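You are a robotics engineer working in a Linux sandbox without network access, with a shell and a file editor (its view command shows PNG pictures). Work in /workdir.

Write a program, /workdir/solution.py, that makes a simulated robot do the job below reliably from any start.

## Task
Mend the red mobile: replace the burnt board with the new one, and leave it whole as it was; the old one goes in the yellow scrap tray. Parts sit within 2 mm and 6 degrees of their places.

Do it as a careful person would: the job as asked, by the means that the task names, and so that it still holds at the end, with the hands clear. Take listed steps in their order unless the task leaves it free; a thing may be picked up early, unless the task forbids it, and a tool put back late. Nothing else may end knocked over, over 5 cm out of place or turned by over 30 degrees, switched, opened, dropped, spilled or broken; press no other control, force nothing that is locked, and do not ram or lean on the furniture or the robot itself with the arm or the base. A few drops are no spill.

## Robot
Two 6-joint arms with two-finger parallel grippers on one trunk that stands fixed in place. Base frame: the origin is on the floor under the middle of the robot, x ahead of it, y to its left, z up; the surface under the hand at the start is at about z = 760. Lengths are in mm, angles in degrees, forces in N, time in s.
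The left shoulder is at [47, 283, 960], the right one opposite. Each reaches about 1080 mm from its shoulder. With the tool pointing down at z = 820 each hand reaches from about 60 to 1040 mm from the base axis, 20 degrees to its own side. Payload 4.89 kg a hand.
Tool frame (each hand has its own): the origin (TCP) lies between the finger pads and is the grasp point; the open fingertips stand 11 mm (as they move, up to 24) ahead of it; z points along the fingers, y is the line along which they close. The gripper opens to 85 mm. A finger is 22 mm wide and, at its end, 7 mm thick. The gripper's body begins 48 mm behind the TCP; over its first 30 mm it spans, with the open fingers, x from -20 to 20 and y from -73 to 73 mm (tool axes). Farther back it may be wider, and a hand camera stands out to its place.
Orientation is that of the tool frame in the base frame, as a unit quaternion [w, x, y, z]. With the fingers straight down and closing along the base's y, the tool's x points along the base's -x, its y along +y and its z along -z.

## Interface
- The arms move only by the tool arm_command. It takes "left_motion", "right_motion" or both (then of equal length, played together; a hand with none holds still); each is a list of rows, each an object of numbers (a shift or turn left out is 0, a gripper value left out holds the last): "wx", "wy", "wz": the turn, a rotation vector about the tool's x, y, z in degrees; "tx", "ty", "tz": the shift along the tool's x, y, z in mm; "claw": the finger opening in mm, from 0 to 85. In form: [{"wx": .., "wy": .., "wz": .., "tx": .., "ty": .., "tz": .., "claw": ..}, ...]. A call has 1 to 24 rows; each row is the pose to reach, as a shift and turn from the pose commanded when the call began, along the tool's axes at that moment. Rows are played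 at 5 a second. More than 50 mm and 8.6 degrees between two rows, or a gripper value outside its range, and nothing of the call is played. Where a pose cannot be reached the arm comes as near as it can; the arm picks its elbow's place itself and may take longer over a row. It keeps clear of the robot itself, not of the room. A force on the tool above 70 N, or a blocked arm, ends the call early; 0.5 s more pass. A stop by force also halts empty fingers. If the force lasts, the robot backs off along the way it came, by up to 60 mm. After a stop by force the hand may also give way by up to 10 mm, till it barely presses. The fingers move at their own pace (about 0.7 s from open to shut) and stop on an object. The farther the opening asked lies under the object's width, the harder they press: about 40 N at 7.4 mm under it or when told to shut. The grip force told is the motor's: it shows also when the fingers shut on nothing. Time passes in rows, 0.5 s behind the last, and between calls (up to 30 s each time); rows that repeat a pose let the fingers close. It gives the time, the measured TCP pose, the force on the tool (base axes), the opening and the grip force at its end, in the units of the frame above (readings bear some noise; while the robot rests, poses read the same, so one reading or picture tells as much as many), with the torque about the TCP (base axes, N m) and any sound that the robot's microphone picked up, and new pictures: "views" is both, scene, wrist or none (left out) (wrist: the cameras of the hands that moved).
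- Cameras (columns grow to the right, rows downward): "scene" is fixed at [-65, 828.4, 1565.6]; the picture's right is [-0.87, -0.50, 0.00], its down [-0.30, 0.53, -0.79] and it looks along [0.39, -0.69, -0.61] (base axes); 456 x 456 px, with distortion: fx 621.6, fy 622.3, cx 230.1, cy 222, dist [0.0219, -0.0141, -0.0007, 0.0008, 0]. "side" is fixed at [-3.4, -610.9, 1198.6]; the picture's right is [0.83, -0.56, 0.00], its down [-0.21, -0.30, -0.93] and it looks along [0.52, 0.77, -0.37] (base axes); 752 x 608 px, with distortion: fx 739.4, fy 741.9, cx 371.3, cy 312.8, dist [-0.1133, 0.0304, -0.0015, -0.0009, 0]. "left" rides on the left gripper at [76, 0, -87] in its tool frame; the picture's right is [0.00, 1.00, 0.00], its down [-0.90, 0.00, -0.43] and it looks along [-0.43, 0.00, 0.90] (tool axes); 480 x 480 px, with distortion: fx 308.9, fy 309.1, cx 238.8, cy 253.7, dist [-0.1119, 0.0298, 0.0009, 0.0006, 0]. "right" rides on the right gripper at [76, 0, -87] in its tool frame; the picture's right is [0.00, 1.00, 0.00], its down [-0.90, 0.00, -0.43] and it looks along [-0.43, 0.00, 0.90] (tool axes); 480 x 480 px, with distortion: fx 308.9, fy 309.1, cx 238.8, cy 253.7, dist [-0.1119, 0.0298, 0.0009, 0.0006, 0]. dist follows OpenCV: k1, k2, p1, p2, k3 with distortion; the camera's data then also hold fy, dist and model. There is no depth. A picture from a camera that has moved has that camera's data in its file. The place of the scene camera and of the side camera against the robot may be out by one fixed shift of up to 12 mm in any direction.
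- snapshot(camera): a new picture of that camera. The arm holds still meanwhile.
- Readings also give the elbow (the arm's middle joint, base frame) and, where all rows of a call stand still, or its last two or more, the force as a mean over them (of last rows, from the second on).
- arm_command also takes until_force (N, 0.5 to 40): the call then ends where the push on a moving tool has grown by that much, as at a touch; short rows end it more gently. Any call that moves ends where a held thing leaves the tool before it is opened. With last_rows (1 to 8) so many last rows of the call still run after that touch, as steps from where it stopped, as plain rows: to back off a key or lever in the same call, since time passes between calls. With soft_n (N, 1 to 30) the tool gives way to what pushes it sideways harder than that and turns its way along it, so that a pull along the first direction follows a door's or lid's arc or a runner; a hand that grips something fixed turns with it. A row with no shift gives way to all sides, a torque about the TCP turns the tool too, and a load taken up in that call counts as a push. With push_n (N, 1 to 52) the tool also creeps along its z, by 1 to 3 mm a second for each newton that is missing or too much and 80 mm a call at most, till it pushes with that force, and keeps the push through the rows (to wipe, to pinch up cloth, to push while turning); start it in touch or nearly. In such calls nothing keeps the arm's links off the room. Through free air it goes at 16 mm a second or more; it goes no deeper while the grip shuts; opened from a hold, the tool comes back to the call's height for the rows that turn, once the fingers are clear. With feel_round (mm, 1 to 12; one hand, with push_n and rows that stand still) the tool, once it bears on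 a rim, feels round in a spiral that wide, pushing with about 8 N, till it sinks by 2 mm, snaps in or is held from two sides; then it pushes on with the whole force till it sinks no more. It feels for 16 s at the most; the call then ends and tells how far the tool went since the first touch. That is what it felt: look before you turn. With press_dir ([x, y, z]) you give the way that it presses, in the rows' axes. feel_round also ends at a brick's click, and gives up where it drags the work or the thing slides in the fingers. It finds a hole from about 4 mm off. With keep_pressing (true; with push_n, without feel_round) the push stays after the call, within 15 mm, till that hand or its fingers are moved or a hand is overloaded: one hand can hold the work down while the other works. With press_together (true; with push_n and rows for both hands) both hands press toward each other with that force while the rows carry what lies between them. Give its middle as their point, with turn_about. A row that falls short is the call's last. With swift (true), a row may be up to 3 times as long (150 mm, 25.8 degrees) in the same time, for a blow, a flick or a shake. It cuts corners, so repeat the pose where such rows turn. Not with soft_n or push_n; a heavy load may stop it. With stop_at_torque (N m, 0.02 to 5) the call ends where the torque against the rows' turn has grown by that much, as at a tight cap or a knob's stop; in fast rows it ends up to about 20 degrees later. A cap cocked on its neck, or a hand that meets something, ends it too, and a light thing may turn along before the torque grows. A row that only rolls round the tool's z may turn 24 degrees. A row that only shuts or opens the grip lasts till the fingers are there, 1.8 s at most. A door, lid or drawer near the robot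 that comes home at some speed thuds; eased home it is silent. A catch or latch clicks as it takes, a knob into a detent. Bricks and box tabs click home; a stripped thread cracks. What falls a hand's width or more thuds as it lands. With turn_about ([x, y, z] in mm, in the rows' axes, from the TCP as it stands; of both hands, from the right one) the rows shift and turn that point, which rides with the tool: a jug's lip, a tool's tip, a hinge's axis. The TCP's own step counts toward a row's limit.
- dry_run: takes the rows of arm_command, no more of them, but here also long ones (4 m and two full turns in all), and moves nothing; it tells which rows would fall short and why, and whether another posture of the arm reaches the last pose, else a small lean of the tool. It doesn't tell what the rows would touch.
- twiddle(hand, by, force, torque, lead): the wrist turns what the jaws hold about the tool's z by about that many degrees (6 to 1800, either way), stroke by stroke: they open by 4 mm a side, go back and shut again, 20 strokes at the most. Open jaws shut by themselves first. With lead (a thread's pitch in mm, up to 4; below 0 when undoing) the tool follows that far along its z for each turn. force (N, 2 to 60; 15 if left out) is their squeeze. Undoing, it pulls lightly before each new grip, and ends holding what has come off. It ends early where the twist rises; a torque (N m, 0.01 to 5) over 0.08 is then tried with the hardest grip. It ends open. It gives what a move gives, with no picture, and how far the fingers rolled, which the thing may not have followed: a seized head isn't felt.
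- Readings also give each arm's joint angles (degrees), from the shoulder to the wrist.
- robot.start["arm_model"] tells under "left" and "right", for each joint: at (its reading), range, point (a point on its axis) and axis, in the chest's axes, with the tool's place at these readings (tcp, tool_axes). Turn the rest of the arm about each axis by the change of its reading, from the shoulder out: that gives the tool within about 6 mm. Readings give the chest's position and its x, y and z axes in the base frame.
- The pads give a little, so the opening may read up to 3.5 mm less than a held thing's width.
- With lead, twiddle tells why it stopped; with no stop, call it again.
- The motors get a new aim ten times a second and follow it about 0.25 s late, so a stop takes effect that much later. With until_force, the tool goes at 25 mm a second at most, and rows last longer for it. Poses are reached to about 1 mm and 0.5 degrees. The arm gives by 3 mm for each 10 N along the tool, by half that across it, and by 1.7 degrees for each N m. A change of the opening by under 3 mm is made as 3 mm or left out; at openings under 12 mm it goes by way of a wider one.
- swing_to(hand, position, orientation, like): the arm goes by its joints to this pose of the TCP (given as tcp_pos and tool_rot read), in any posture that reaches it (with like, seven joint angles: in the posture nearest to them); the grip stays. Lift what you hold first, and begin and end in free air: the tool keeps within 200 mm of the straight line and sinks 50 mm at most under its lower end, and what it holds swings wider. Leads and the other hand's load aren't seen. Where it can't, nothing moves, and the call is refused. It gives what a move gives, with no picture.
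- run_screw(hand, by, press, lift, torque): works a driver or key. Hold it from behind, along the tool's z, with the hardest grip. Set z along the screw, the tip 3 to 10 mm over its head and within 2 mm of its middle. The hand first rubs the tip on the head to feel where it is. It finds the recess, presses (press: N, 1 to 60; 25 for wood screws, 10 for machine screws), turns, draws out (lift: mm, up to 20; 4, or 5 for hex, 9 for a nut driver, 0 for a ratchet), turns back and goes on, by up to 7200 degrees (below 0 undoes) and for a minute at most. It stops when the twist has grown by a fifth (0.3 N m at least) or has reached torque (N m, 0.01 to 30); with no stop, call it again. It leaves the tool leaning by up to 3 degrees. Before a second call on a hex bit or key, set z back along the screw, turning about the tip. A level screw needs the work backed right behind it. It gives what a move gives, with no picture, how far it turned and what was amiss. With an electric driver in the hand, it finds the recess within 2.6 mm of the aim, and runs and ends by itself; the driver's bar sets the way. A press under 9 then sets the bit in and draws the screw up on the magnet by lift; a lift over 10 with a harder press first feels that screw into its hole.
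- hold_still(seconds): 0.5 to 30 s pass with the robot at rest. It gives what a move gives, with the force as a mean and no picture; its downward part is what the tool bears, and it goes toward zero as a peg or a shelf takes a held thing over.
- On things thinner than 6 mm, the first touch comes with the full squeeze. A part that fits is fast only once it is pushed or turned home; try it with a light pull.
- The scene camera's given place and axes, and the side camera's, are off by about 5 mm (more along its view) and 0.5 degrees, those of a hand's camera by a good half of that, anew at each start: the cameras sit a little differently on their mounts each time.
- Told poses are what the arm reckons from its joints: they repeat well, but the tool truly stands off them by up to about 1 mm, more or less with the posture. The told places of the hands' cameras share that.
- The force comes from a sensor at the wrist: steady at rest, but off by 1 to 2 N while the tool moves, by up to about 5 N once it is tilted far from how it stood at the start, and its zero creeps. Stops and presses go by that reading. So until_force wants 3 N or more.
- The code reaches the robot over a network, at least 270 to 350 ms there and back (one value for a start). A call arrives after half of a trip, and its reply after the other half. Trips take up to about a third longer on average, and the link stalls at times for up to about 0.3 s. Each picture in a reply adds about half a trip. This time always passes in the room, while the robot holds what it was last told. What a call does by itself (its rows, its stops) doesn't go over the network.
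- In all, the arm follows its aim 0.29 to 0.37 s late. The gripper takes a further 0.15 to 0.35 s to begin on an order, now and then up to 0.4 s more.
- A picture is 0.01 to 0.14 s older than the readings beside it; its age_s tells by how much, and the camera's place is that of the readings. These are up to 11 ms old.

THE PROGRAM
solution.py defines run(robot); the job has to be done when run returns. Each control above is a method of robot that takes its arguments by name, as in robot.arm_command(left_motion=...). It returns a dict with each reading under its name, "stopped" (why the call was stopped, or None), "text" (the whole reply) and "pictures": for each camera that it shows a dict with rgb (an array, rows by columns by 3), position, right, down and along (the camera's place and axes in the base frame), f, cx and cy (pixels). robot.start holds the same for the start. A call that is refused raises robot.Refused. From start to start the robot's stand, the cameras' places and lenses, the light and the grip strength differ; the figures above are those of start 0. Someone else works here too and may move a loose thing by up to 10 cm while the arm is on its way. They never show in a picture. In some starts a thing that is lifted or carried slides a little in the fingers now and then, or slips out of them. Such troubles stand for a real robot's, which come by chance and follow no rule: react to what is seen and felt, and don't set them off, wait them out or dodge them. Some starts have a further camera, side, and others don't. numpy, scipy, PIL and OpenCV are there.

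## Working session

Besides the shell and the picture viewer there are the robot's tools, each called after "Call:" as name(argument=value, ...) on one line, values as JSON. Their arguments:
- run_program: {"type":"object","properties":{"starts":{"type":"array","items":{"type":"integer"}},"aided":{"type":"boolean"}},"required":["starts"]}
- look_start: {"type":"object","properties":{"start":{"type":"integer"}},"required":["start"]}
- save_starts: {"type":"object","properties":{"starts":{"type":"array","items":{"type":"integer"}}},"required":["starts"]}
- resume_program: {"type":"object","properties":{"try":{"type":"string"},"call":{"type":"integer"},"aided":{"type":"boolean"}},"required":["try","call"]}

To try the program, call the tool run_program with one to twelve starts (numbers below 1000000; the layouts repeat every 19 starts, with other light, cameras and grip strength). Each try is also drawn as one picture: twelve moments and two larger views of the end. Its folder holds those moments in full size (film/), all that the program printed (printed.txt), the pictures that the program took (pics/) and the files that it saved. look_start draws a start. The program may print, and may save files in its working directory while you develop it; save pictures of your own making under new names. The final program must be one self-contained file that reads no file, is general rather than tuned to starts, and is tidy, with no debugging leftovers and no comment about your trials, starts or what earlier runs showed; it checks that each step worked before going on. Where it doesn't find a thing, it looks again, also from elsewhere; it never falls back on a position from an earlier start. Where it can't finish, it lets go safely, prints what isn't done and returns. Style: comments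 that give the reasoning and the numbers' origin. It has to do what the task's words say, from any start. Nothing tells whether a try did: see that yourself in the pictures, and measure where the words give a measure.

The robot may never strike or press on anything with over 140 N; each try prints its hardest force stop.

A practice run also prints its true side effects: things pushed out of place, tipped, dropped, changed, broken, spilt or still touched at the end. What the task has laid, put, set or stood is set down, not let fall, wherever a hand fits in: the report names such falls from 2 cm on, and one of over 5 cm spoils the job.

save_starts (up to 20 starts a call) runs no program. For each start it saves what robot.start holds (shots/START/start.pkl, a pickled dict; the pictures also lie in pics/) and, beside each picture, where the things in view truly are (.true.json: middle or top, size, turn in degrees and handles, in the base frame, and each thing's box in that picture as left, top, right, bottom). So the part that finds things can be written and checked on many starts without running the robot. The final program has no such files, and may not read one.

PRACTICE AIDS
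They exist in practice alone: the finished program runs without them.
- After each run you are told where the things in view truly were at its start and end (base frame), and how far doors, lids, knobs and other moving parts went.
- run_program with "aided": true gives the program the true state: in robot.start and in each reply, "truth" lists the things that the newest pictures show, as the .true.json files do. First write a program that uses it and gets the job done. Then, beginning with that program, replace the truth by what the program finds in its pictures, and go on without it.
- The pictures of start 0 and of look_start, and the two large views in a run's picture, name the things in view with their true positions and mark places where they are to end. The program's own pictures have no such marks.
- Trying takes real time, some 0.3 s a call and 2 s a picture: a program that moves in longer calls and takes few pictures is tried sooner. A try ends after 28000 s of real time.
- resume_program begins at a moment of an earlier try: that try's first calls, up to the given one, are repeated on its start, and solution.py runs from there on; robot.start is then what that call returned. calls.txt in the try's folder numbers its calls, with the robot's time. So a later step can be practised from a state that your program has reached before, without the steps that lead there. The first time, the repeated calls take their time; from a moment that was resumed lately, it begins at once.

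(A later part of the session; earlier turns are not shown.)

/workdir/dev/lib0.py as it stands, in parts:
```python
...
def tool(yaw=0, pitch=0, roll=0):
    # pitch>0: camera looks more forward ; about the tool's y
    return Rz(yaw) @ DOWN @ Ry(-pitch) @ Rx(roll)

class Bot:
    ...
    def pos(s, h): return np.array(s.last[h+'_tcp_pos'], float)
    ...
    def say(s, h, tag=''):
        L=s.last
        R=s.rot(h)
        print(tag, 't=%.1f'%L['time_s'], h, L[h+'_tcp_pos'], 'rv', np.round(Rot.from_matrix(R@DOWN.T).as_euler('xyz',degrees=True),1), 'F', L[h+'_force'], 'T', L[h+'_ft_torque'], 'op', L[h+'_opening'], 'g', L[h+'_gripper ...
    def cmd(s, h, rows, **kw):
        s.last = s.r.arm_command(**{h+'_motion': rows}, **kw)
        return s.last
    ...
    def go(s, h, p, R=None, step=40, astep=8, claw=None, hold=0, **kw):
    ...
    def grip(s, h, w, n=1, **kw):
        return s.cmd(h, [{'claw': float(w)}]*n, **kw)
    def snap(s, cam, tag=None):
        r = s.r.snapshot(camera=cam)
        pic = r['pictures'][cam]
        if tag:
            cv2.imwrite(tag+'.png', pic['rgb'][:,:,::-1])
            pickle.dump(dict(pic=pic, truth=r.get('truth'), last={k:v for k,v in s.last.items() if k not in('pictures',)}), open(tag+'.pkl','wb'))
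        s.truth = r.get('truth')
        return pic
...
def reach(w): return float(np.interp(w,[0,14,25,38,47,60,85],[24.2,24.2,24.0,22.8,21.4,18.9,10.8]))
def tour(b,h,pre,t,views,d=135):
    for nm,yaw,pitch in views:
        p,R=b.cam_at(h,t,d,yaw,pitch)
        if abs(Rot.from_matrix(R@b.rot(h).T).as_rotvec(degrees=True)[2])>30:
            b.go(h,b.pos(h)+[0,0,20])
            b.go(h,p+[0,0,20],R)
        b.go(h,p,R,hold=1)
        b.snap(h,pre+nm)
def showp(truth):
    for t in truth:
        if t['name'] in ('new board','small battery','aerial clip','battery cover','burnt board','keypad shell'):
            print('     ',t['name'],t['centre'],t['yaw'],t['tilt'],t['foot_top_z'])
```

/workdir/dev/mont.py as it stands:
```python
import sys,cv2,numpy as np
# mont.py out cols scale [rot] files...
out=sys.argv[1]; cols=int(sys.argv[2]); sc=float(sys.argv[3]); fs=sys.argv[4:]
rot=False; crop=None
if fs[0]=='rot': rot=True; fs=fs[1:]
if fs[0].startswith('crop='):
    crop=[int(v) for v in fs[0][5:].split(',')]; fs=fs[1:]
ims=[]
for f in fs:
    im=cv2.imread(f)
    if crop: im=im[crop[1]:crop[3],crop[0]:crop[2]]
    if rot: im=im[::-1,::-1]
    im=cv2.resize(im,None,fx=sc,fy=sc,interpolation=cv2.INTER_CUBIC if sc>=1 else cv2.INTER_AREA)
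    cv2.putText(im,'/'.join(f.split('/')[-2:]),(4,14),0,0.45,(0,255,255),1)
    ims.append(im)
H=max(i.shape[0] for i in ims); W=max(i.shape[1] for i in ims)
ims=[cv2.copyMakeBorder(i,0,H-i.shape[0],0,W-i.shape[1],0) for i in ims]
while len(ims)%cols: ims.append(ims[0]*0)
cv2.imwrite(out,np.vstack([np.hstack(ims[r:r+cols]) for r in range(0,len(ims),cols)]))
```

View /workdir/z.png

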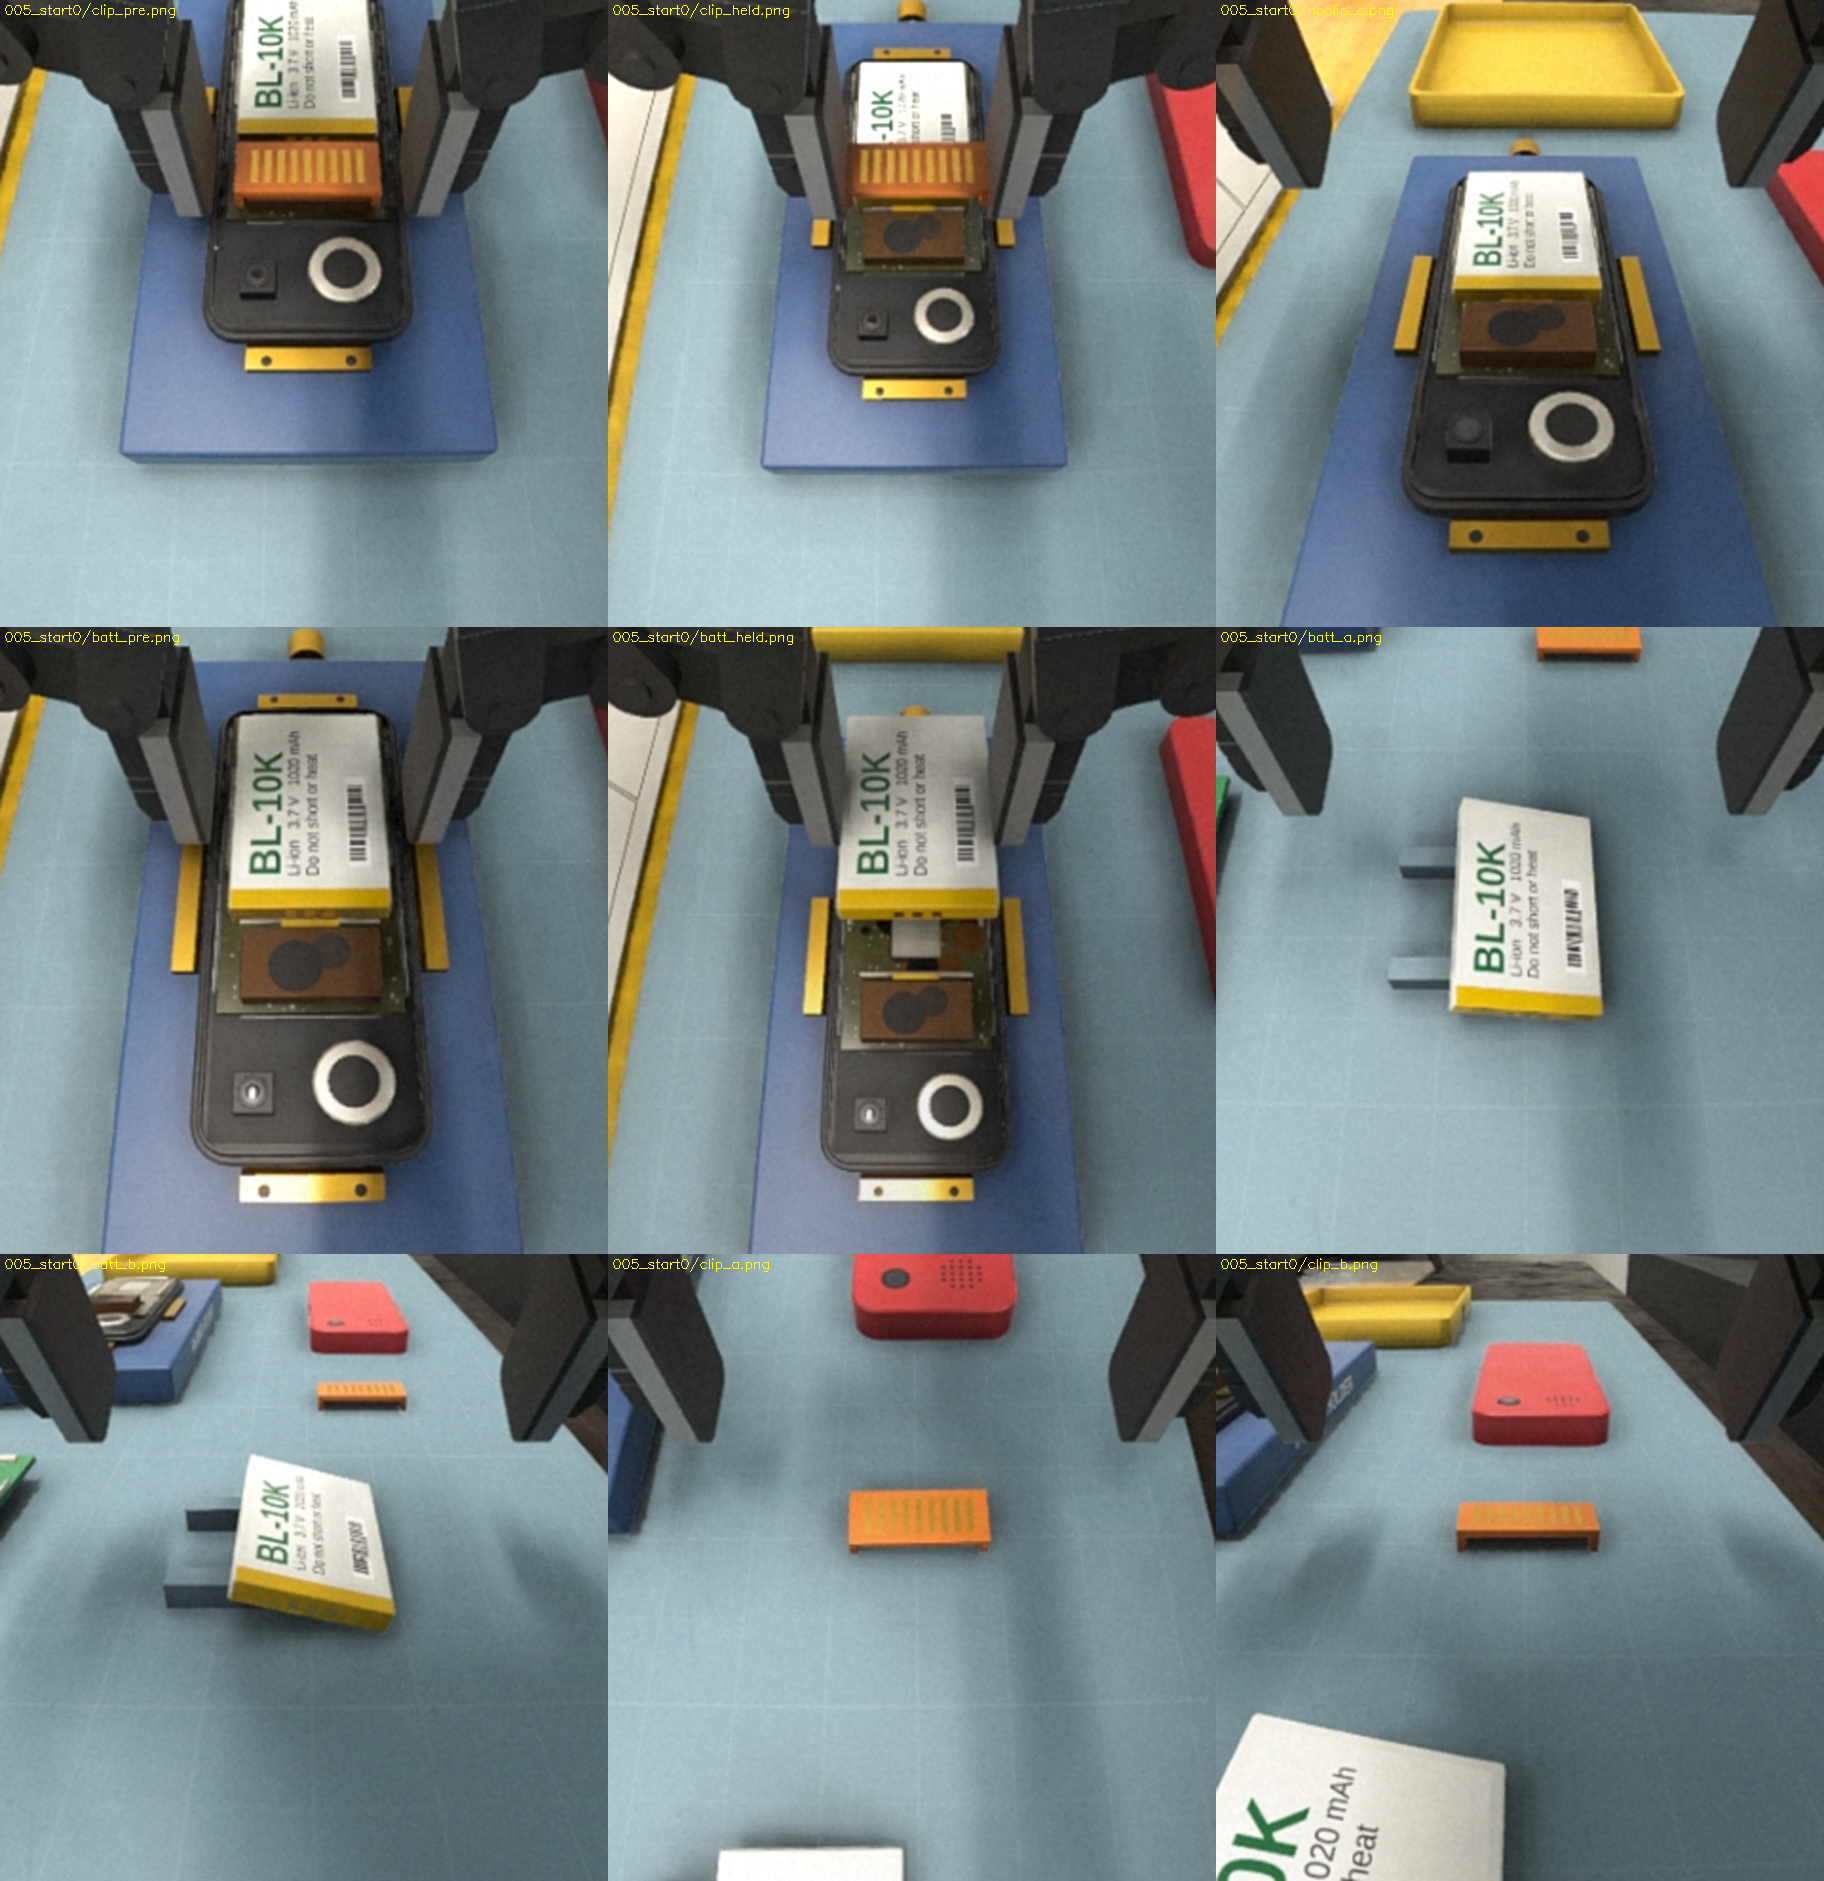

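View /workdir/z2.png

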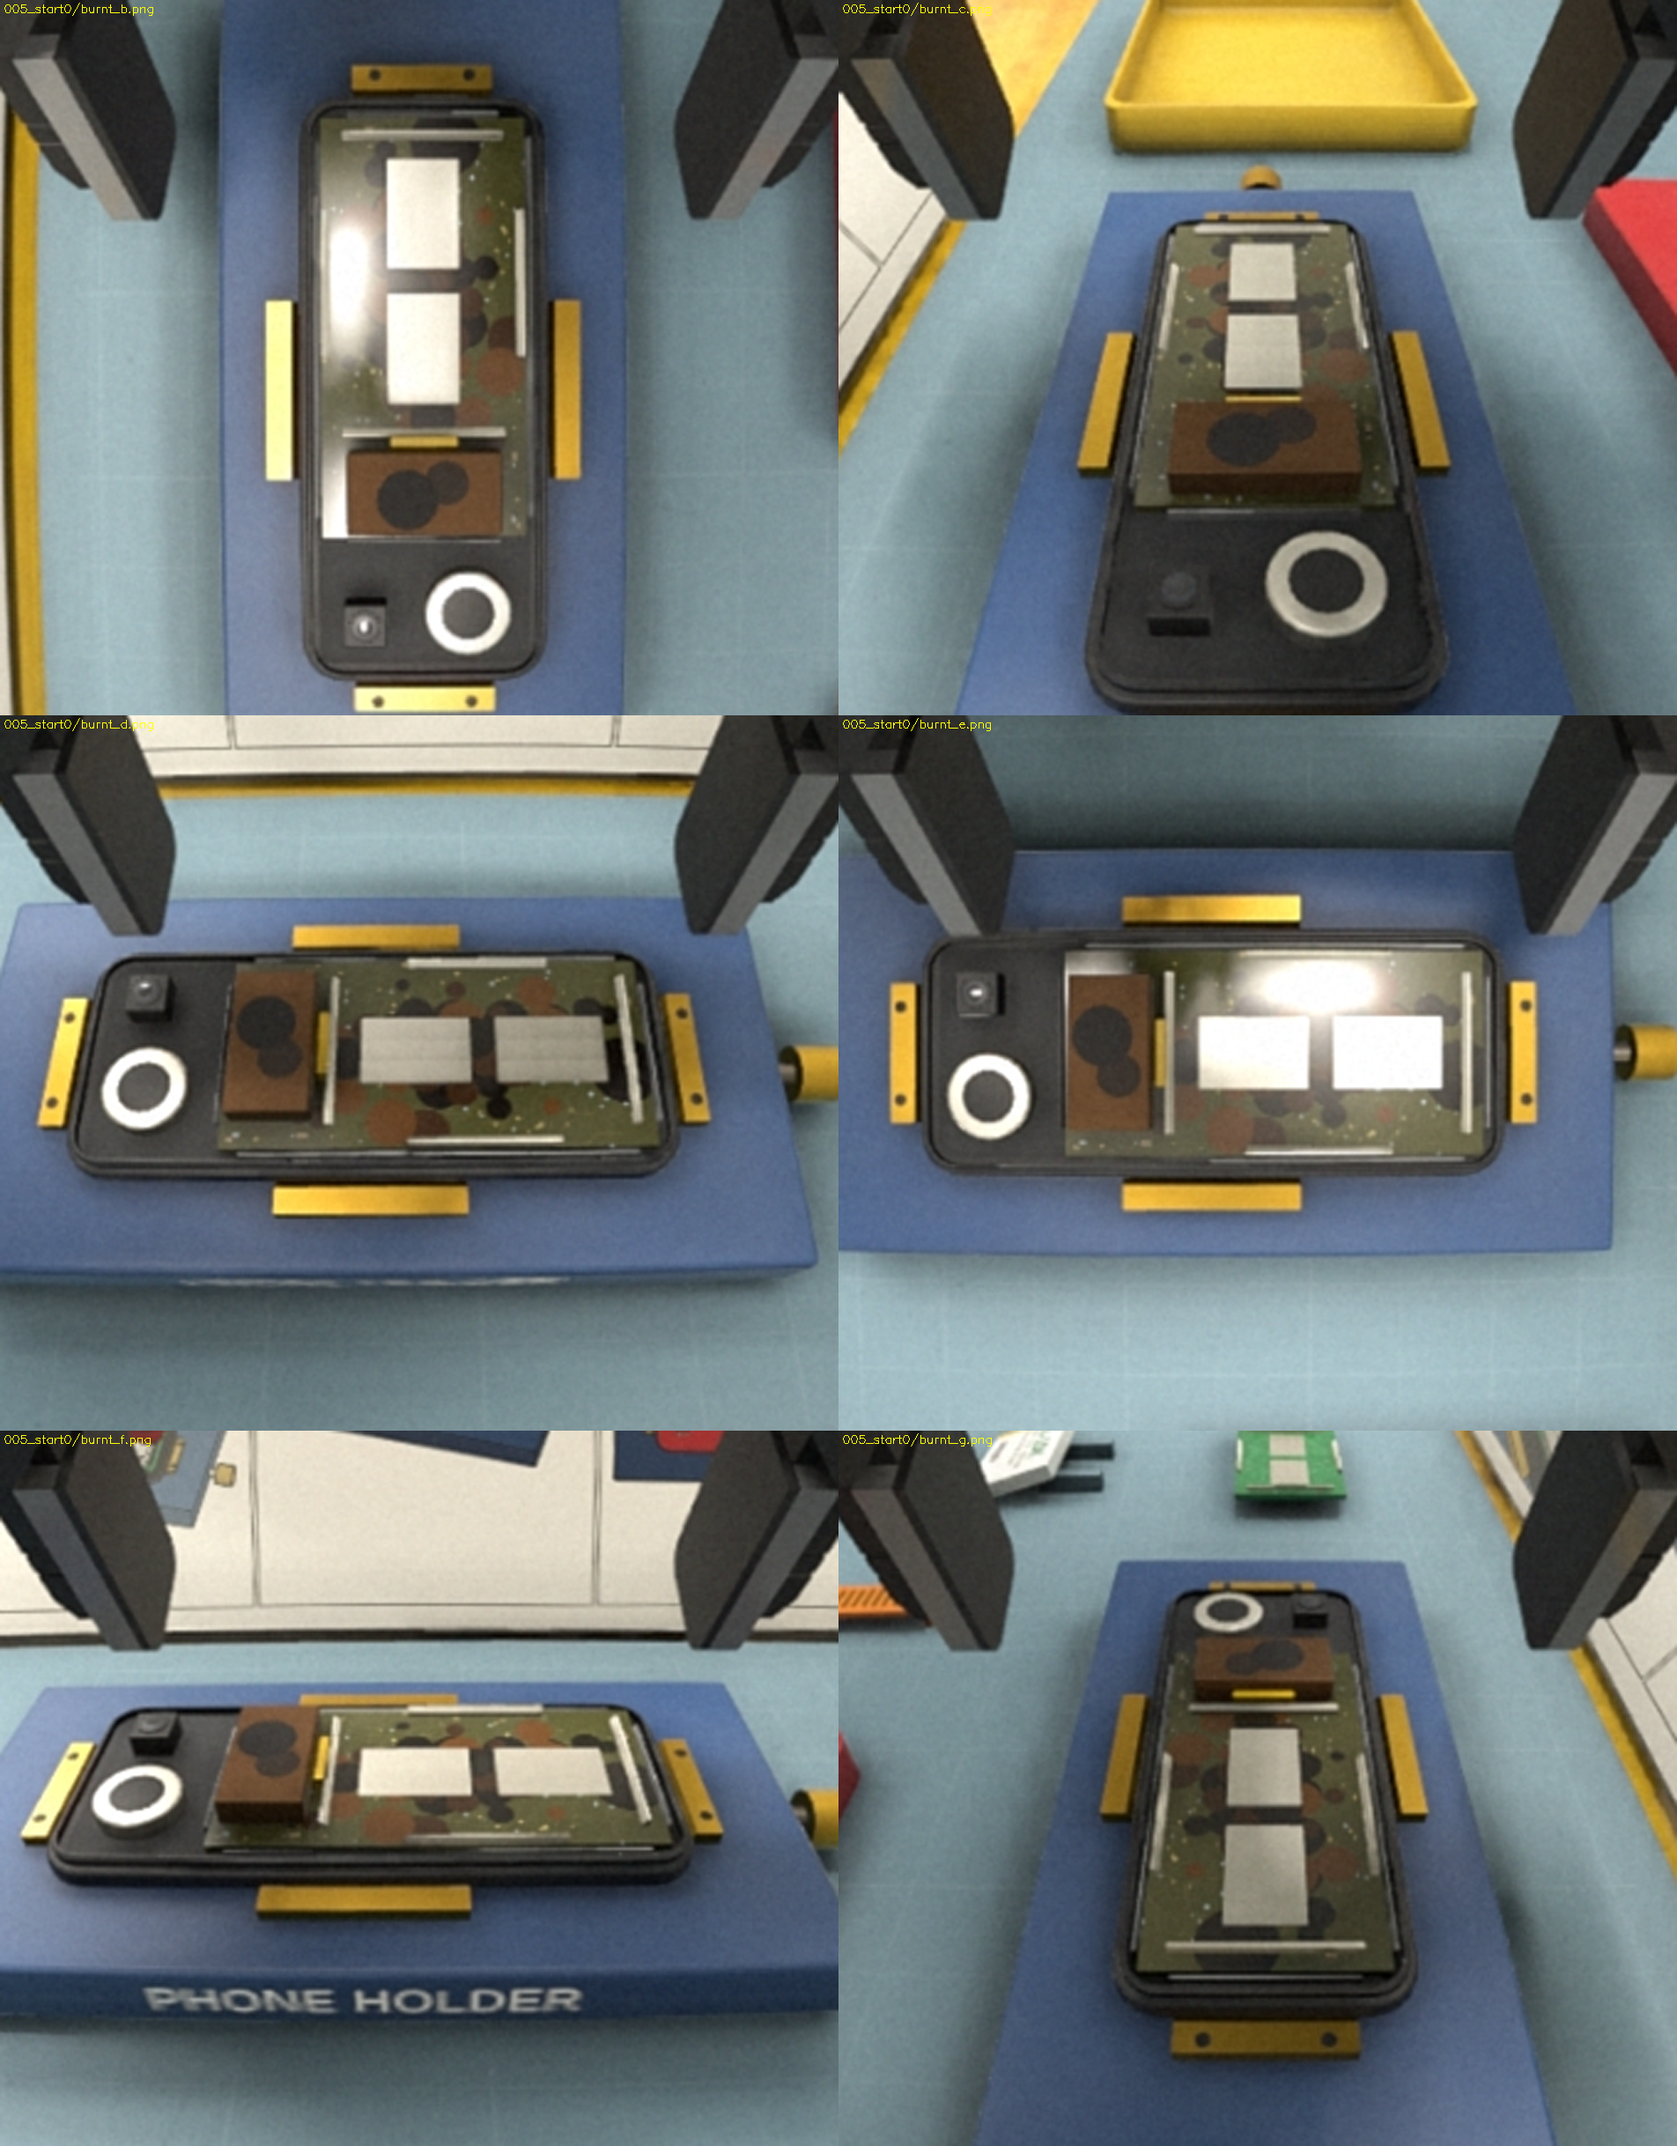

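```bash
cd /workdir/dev && tail -5 ../runs/005_start0/calls.txt; cat > e5.py <<'EOF'
def run(robot):
    b = Bot(robot)
    x0,y0 = 405,40
    h='left'
    R=tool(-90)
    def pick(xy,ztip,w,tag):
        b.go(h,[*xy,845],R,claw=w+12)
        b.go(h,[*xy,ztip+reach(w)+4],R,hold=1)
        b.go(h,[*xy,ztip+reach(w)],R,hold=1); b.say(h,tag)
        b.snap(h,tag+'_pre')
        b.grip(h,w-6); b.say(h)
        for k in range(5):
            b.cmd(h,[{'tz':-1.0}]*3); b.say(h)
        b.go(h,[*xy,845],R); b.say(h)
        b.snap(h,tag+'_held'); showp(b.truth)
    def put(xy,z,w):
        b.go(h,[*xy,845],R)
        b.go(h,[*xy,z+6],R)
        b.go(h,[*xy,z-6],R,step=1,until_force=3); b.say(h,'put')
        b.grip(h,w+10)
        b.go(h,[*xy,845],R)
    b.go(h,b.pos(h)+[0,0,30])
    b.go(h,[x0,y0+18,860],R)
    pick([x0,y0+18],789.5,28,'burnt')
    put([x0-10,y0-205+30],770+3.5+reach(28),28)
    b.snap(h,'tray'); showp(b.truth)
    b.grip(h,85)
    tour(b,h,'empty_',[x0,y0-10,788],[('a',-90,0),('b',-90,-25),('c',-90,25),('d',0,0),('e',0,-25),('f',0,30)],d=130)
    b.go(h,b.pos(h)+[0,0,30])
    tour(b,h,'new_',[x0+10,y0+175,777],[('d',0,0),('e',0,-25),('f',0,40),('a',-90,0),('b',-90,-25),('c',-90,40)],d=130)
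    b.go(h,b.pos(h)+[0,0,30])
    pick([x0+10,y0+175+30.5],776.3,28,'new')
    b.go(h,[x0,y0+18,845],R,hold=1)
    b.snap(h,'new_over'); showp(b.truth)
    b.go(h,[x0,y0+18,819],R,hold=1)
    b.snap(h,'new_over2'); showp(b.truth); b.say(h)
    b.go(h,[x0,y0+18,809],R,step=0.7,until_force=3); b.say(h,'put')
    b.snap(h,'new_in'); showp(b.truth)
    for k in range(5):
        b.cmd(h,[{'tz':0.7}]*3); b.say(h)
    b.snap(h,'new_in2'); showp(b.truth)
EOF
cat lib0.py e5.py > ../solution.py
```

```text
118 188.4 s snapshot
119 189.8 s arm_command
120 193.2 s arm_command
121 194.6 s arm_command
122 194.9 s snapshot
```

Call:
resume_program(try="runs/005_start0", call=121, aided=true)

```text
start 0: the program ran to its end; ended at 421 s after 150 calls; force stops 0; side effects: kp board is still touched; picture: runs/006_start0/film.png
truly, at the start (base frame, mm): new board middle [415.0, 215.0, 777.0], turned -90.0 degrees; keypad shell middle [405.0, 40.0, 787.0], turned -90.0 degrees; battery cover middle [405.0, 40.0, 792.0], turned -90.0 degrees; yellow scrap tray top [395.0, -165.0, 770.0], turned -90.0 degrees; leaflet middle [595.0, 80.0, 893.0], turned -90.0 degrees; suction cup middle [600.0, 340.0, 781.0], turned 90.0 degrees; scrap tray middle [395.0, -165.0, 775.0], turned -90.0 degrees; phone holder middle [405.0, 33.0, 775.0], turned -90.0 degrees; precision screwdriver middle [736.0, -177.0, 770.0], turned 61.0 degrees; screwdriver swivel cap middle [766.0, -125.0, 770.0], turned to -0.0 degrees (shut 0.0, open 360.0); cleaning brush middle [762.0, -217.0, 772.0], turned 63.0 degrees; job board middle [355.0, 40.0, 766.0], turned -90.0 degrees; inner frame middle [785.0, -58.0, 766.0], turned -1.0 degrees; back cover middle [789.0, -55.0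, 761.0], turned 1.0 degrees; pry tool middle [824.0, -160.0, 763.0], turned 54.0 degrees; sim card middle [730.0, -355.0, 762.0], turned 92.0 degrees
truly, at the end (base frame, mm): new board middle [405.0, 28.0, 797.0], turned -91.0 degrees; small battery middle [315.0, 215.0, 774.0], turned -90.0 degrees; keypad shell middle [405.0, 40.0, 787.0], turned -90.0 degrees; aerial clip middle [294.0, 117.0, 769.0], turned -89.0 degrees; battery cover middle [289.0, 0.0, 772.0], turned -90.0 degrees; burnt board middle [405.0, 28.0, 790.0], turned -90.0 degrees; yellow scrap tray top [395.0, -165.0, 770.0], turned -90.0 degrees; phone holder middle [405.0, 33.0, 775.0], turned -90.0 degrees; job board middle [355.0, 40.0, 766.0], turned -90.0 degrees; leaflet middle [597.0, 81.0, 893.0], turned -90.0 degrees; scrap tray middle [395.0, -165.0, 775.0], turned -90.0 degrees; suction cup middle [600.0, 340.0, 781.0], turned 90.0 degrees; picture frame middle [503.0, -626.0, 818.0], turned 90.0 degrees; picture frame strut middle [425.0, -626.0, 798.0], turned to 0.0 degrees (shut -88.0, open 0.0); inner frame middle [785.0, -58.0, 766.0], turned -1.0 degrees; back cover middle [789.0, -55.0, 761.0], turned 1.0 degrees
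truly, parts that move: screwdriver swivel cap turns from 0 (shut) to 360 (open) degrees: -0 at the start, -0 to -0 on the way, -0 at the end; picture frame strut turns from -88 (shut) to 0 (open) degrees: 0 at the start, 0 to 0 on the way, 0 at the end
 0.05, 0.0] op 28.1 g 23.5 stop None {"left joints allow a turn about the tool's z of": [110.0, -230.0]}
   stopped: stopped in row 2 (left hand): the force on the tool changed by as much as was asked; the commanded pose now lies on the row's line, as far along as the tool got
put t=411.6 left [405.0, 57.8, 820.6] rv [  0.2   0.  -90.3] F [0.4, 0.1, 2.2] T [-0.02, 0.07, 0.01] op 28.1 g 23.5 stop stopped in row 2 (left hand): the force on the tool changed by as much as was asked; the commanded pose now lies on the row's line, as far along as the tool got {"left joints allow a turn about the tool's z of": [110.0, -230.0], 'stopped in row 2 (left hand)': "the force on the tool changed by as much as was asked; the commanded pose now lies on the row's line, as far along as the tool got"}
      new board [405.0, 28.0, 798.0] -91.0 1 [793.0, 802.0]
      small battery [315.0, 215.0, 774.0] -90.0 16 [766.0, 781.0]
      keypad shell [405.0, 40.0, 787.0] -90.0 0 [782.0, 791.0]
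      aerial clip [294.0, 117.0, 769.0] -89.0 0 [766.0, 772.0]
      battery cover [289.0, 0.0, 772.0] -90.0 0 [766.0, 777.0]
      burnt board [405.0, 28.0, 790.0] -90.0 0 [786.0, 794.0]
 t=413.7 left [405.0, 57.8, 820.5] rv [  0.2   0.  -90.3] F [0.1, 0.1, 3.3] T [0.01, 0.05, 0.01] op 28.1 g 23.5 stop None {"left joints allow a turn about the tool's z of": [110.0, -230.0]}
 t=415.4 left [405.1, 57.7, 820.4] rv [  0.2   0.  -90.3] F [-0.1, 0.3, 5.8] T [0.03, 0.07, 0.0] op 28.1 g 23.6 stop None {"left joints allow a turn about the tool's z of": [110.0, -230.0]}
 t=417.0 left [405.2, 57.7, 820.4] rv [  0.2   0.  -90.3] F [0.1, 0.2, 5.9] T [0.02, 0.07, 0.01] op 28.1 g 23.9 stop None {"left joints allow a turn about the tool's z of": [110.0, -230.0]}
 t=418.6 left [405.4, 57.6, 820.2] rv [  0.2   0.  -90.3] F [-0.6, 0.9, 8.4] T [0.02, 0.08, 0.01] op 28.1 g 23.8 stop None {"left joints allow a turn about the tool's z of": [110.0, -230.0]}
 t=420.2 left [405.4, 57.5, 820.2] rv [  0.2   0.  -90.3] F [-0.3, 0.5, 8.6] T [0.03, 0.09, 0.01] op 28.1 g 23.1 stop None {"left joints allow a turn about the tool's z of": [110.0, -230.0]}
      new board [405.0, 28.0, 797.0] -91.0 1 [793.0, 801.0]
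      small battery [315.0, 215.0, 774.0] -90.0 16 [766.0, 781.0]
      keypad shell [405.0, 40.0, 787.0] -90.0 0 [782.0, 791.0]
      aerial clip [294.0, 117.0, 769.0] -89.0 0 [766.0, 772.0]
      battery cover [289.0, 0.0, 772.0] -90.0 0 [766.0, 777.0]
      burnt board [405.0, 28.0, 790.0] -90.0 0 [786.0, 794.0]
```

```bash
cd /workdir; R=runs/006_start0; cat $R/printed.txt | sed 's/{"left joints[^]]*\]//' | cut -c1-180 | grep -v -e cover -e clip -e shell -e battery; python3 dev/mont.py z.png 3 1.9 rot crop=80,70,400,400 $R/burnt_pre.png $R/burnt_held.png $R/tray.png $R/new_pre.png $R/new_held.png $R/new_over2.png $R/new_in2.png $R/new_c.png $R/new_f.png;  python3 dev/mont.py z2.png 2 2.8 rot crop=70,100,410,390 $R/empty_{b,c,e,f}.png
```

```text
burnt t=202.5 left [407.1, 44.1, 858.6] rv [ -7.  -16.5 138.9] F [0.0, 0.4, 1.0] T [-0.05, 0.01, 0.0] op 39.6 g 0.0 stop None {'left hand out of reach, approached as far as the arm
 t=204.7 left [407.0, 44.1, 858.7] rv [ -7.  -16.5 138.9] F [0.1, 0.1, 0.9] T [-0.02, 0.02, 0.0] op 21.6 g 0.1 stop None }
 t=206.3 left [407.8, 43.0, 859.6] rv [ -7.  -16.5 138.9] F [-0.2, 0.1, 0.7] T [-0.01, -0.01, 0.0] op 21.6 g 0.0 stop None }
 t=207.9 left [407.7, 43.0, 860.7] rv [ -7.  -16.5 138.9] F [-0.2, 0.6, 1.1] T [-0.08, -0.03, -0.01] op 21.6 g 0.1 stop None }
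 t=209.5 left [407.5, 43.1, 861.8] rv [ -7.  -16.5 138.9] F [0.1, 0.4, 0.9] T [-0.06, 0.01, -0.01] op 21.6 g 0.1 stop None }
 t=211.2 left [408.2, 42.2, 862.6] rv [ -7.  -16.5 138.9] F [-0.2, 0.9, 0.7] T [-0.11, -0.01, 0.01] op 21.6 g 0.1 stop None }
 t=212.8 left [408.0, 42.2, 864.0] rv [ -7.  -16.5 138.9] F [0.5, 0.3, 0.9] T [-0.04, 0.07, 0.01] op 21.6 g 0.0 stop None }
 t=214.0 left [408.0, 42.2, 864.0] rv [ -7.  -16.5 138.9] F [0.4, 0.6, 0.8] T [-0.07, 0.05, 0.01] op 21.6 g 0.1 stop None {'left hand out of reach, approached as far as the arm can
      new board [415.0, 215.0, 777.0] -90.0 0 [773.0, 780.0]
      burnt board [405.0, 28.0, 790.0] -90.0 0 [786.0, 794.0]
   stopped: stopped in row 4 (left hand): the force on the tool changed by as much as was asked; the commanded pose now lies on the row's line, as far along as the tool got
put t=330.6 left [453.4, 67.7, 829.5] rv [ 20.6 -12.7 157.8] F [0.4, 0.7, 0.1] T [-0.14, 0.04, -0.04] op 21.6 g 0.1 stop stopped in row 4 (left hand): the force on the tool changed
      new board [415.0, 215.0, 777.0] -90.0 0 [773.0, 780.0]
      burnt board [405.0, 28.0, 790.0] -90.0 0 [786.0, 794.0]
new t=392.2 left [415.2, 245.0, 800.1] rv [ -0.1   0.1 -90.3] F [-0.5, 0.4, 0.4] T [-0.06, -0.06, 0.01] op 40.4 g 0.0 stop None }
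 t=395.3 left [415.2, 245.0, 800.1] rv [ -0.1   0.1 -90.3] F [-0.5, 0.4, 0.6] T [-0.07, -0.07, 0.01] op 28.1 g 23.5 stop None }
 t=397.0 left [415.4, 244.9, 801.1] rv [ -0.1   0.1 -90.3] F [-0.9, 0.9, 0.2] T [-0.14, -0.12, 0.02] op 28.1 g 24.0 stop None }
 t=398.6 left [415.3, 244.8, 802.0] rv [ -0.1   0.1 -90.3] F [-1.0, 0.2, -0.2] T [-0.04, -0.13, 0.0] op 28.1 g 23.5 stop None }
 t=400.3 left [415.4, 244.7, 803.2] rv [ -0.1   0.1 -90.3] F [0.2, 0.1, 0.3] T [-0.03, 0.04, 0.0] op 28.1 g 23.9 stop None }
 t=401.9 left [415.3, 244.9, 804.0] rv [ -0.1   0.1 -90.3] F [0.3, 0.6, 0.1] T [-0.09, 0.03, 0.0] op 28.1 g 23.9 stop None }
 t=403.5 left [415.5, 244.8, 804.9] rv [ -0.1   0.1 -90.3] F [-0.2, 0.7, 0.3] T [-0.1, -0.03, 0.0] op 28.1 g 23.4 stop None }
 t=404.9 left [414.3, 245.8, 844.7] rv [  0.    0.2 -89.8] F [-0.4, 1.1, 0.1] T [-0.16, -0.06, -0.01] op 28.1 g 23.5 stop None }
      new board [414.0, 216.0, 822.0] -90.0 1 [817.0, 826.0]
      burnt board [405.0, 28.0, 790.0] -90.0 0 [786.0, 794.0]
      new board [405.0, 28.0, 823.0] -90.0 1 [819.0, 827.0]
      burnt board [405.0, 28.0, 790.0] -90.0 0 [786.0, 794.0]
      new board [405.0, 28.0, 797.0] -91.0 1 [793.0, 802.0]
      burnt board [405.0, 28.0, 790.0] -90.0 0 [786.0, 794.0]
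 t=409.6 left [405.0, 57.9, 820.5] rv [  0.2   0.  -90.3] F [-0.2, 0.2, 4.0] T [0.03, 0.05, 0.0] op 28.1 g 23.5 stop None }
   stopped: stopped in row 2 (left hand): the force on the tool changed by as much as was asked; the commanded pose now lies on the row's line, as far along as the tool got
put t=411.6 left [405.0, 57.8, 820.6] rv [  0.2   0.  -90.3] F [0.4, 0.1, 2.2] T [-0.02, 0.07, 0.01] op 28.1 g 23.5 stop stopped in row 2 (left hand): the force on the tool changed
      new board [405.0, 28.0, 798.0] -91.0 1 [793.0, 802.0]
      burnt board [405.0, 28.0, 790.0] -90.0 0 [786.0, 794.0]
 t=413.7 left [405.0, 57.8, 820.5] rv [  0.2   0.  -90.3] F [0.1, 0.1, 3.3] T [0.01, 0.05, 0.01] op 28.1 g 23.5 stop None }
 t=415.4 left [405.1, 57.7, 820.4] rv [  0.2   0.  -90.3] F [-0.1, 0.3, 5.8] T [0.03, 0.07, 0.0] op 28.1 g 23.6 stop None }
 t=417.0 left [405.2, 57.7, 820.4] rv [  0.2   0.  -90.3] F [0.1, 0.2, 5.9] T [0.02, 0.07, 0.01] op 28.1 g 23.9 stop None }
 t=418.6 left [405.4, 57.6, 820.2] rv [  0.2   0.  -90.3] F [-0.6, 0.9, 8.4] T [0.02, 0.08, 0.01] op 28.1 g 23.8 stop None }
 t=420.2 left [405.4, 57.5, 820.2] rv [  0.2   0.  -90.3] F [-0.3, 0.5, 8.6] T [0.03, 0.09, 0.01] op 28.1 g 23.1 stop None }
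      new board [405.0, 28.0, 797.0] -91.0 1 [793.0, 801.0]
      burnt board [405.0, 28.0, 790.0] -90.0 0 [786.0, 794.0]
```

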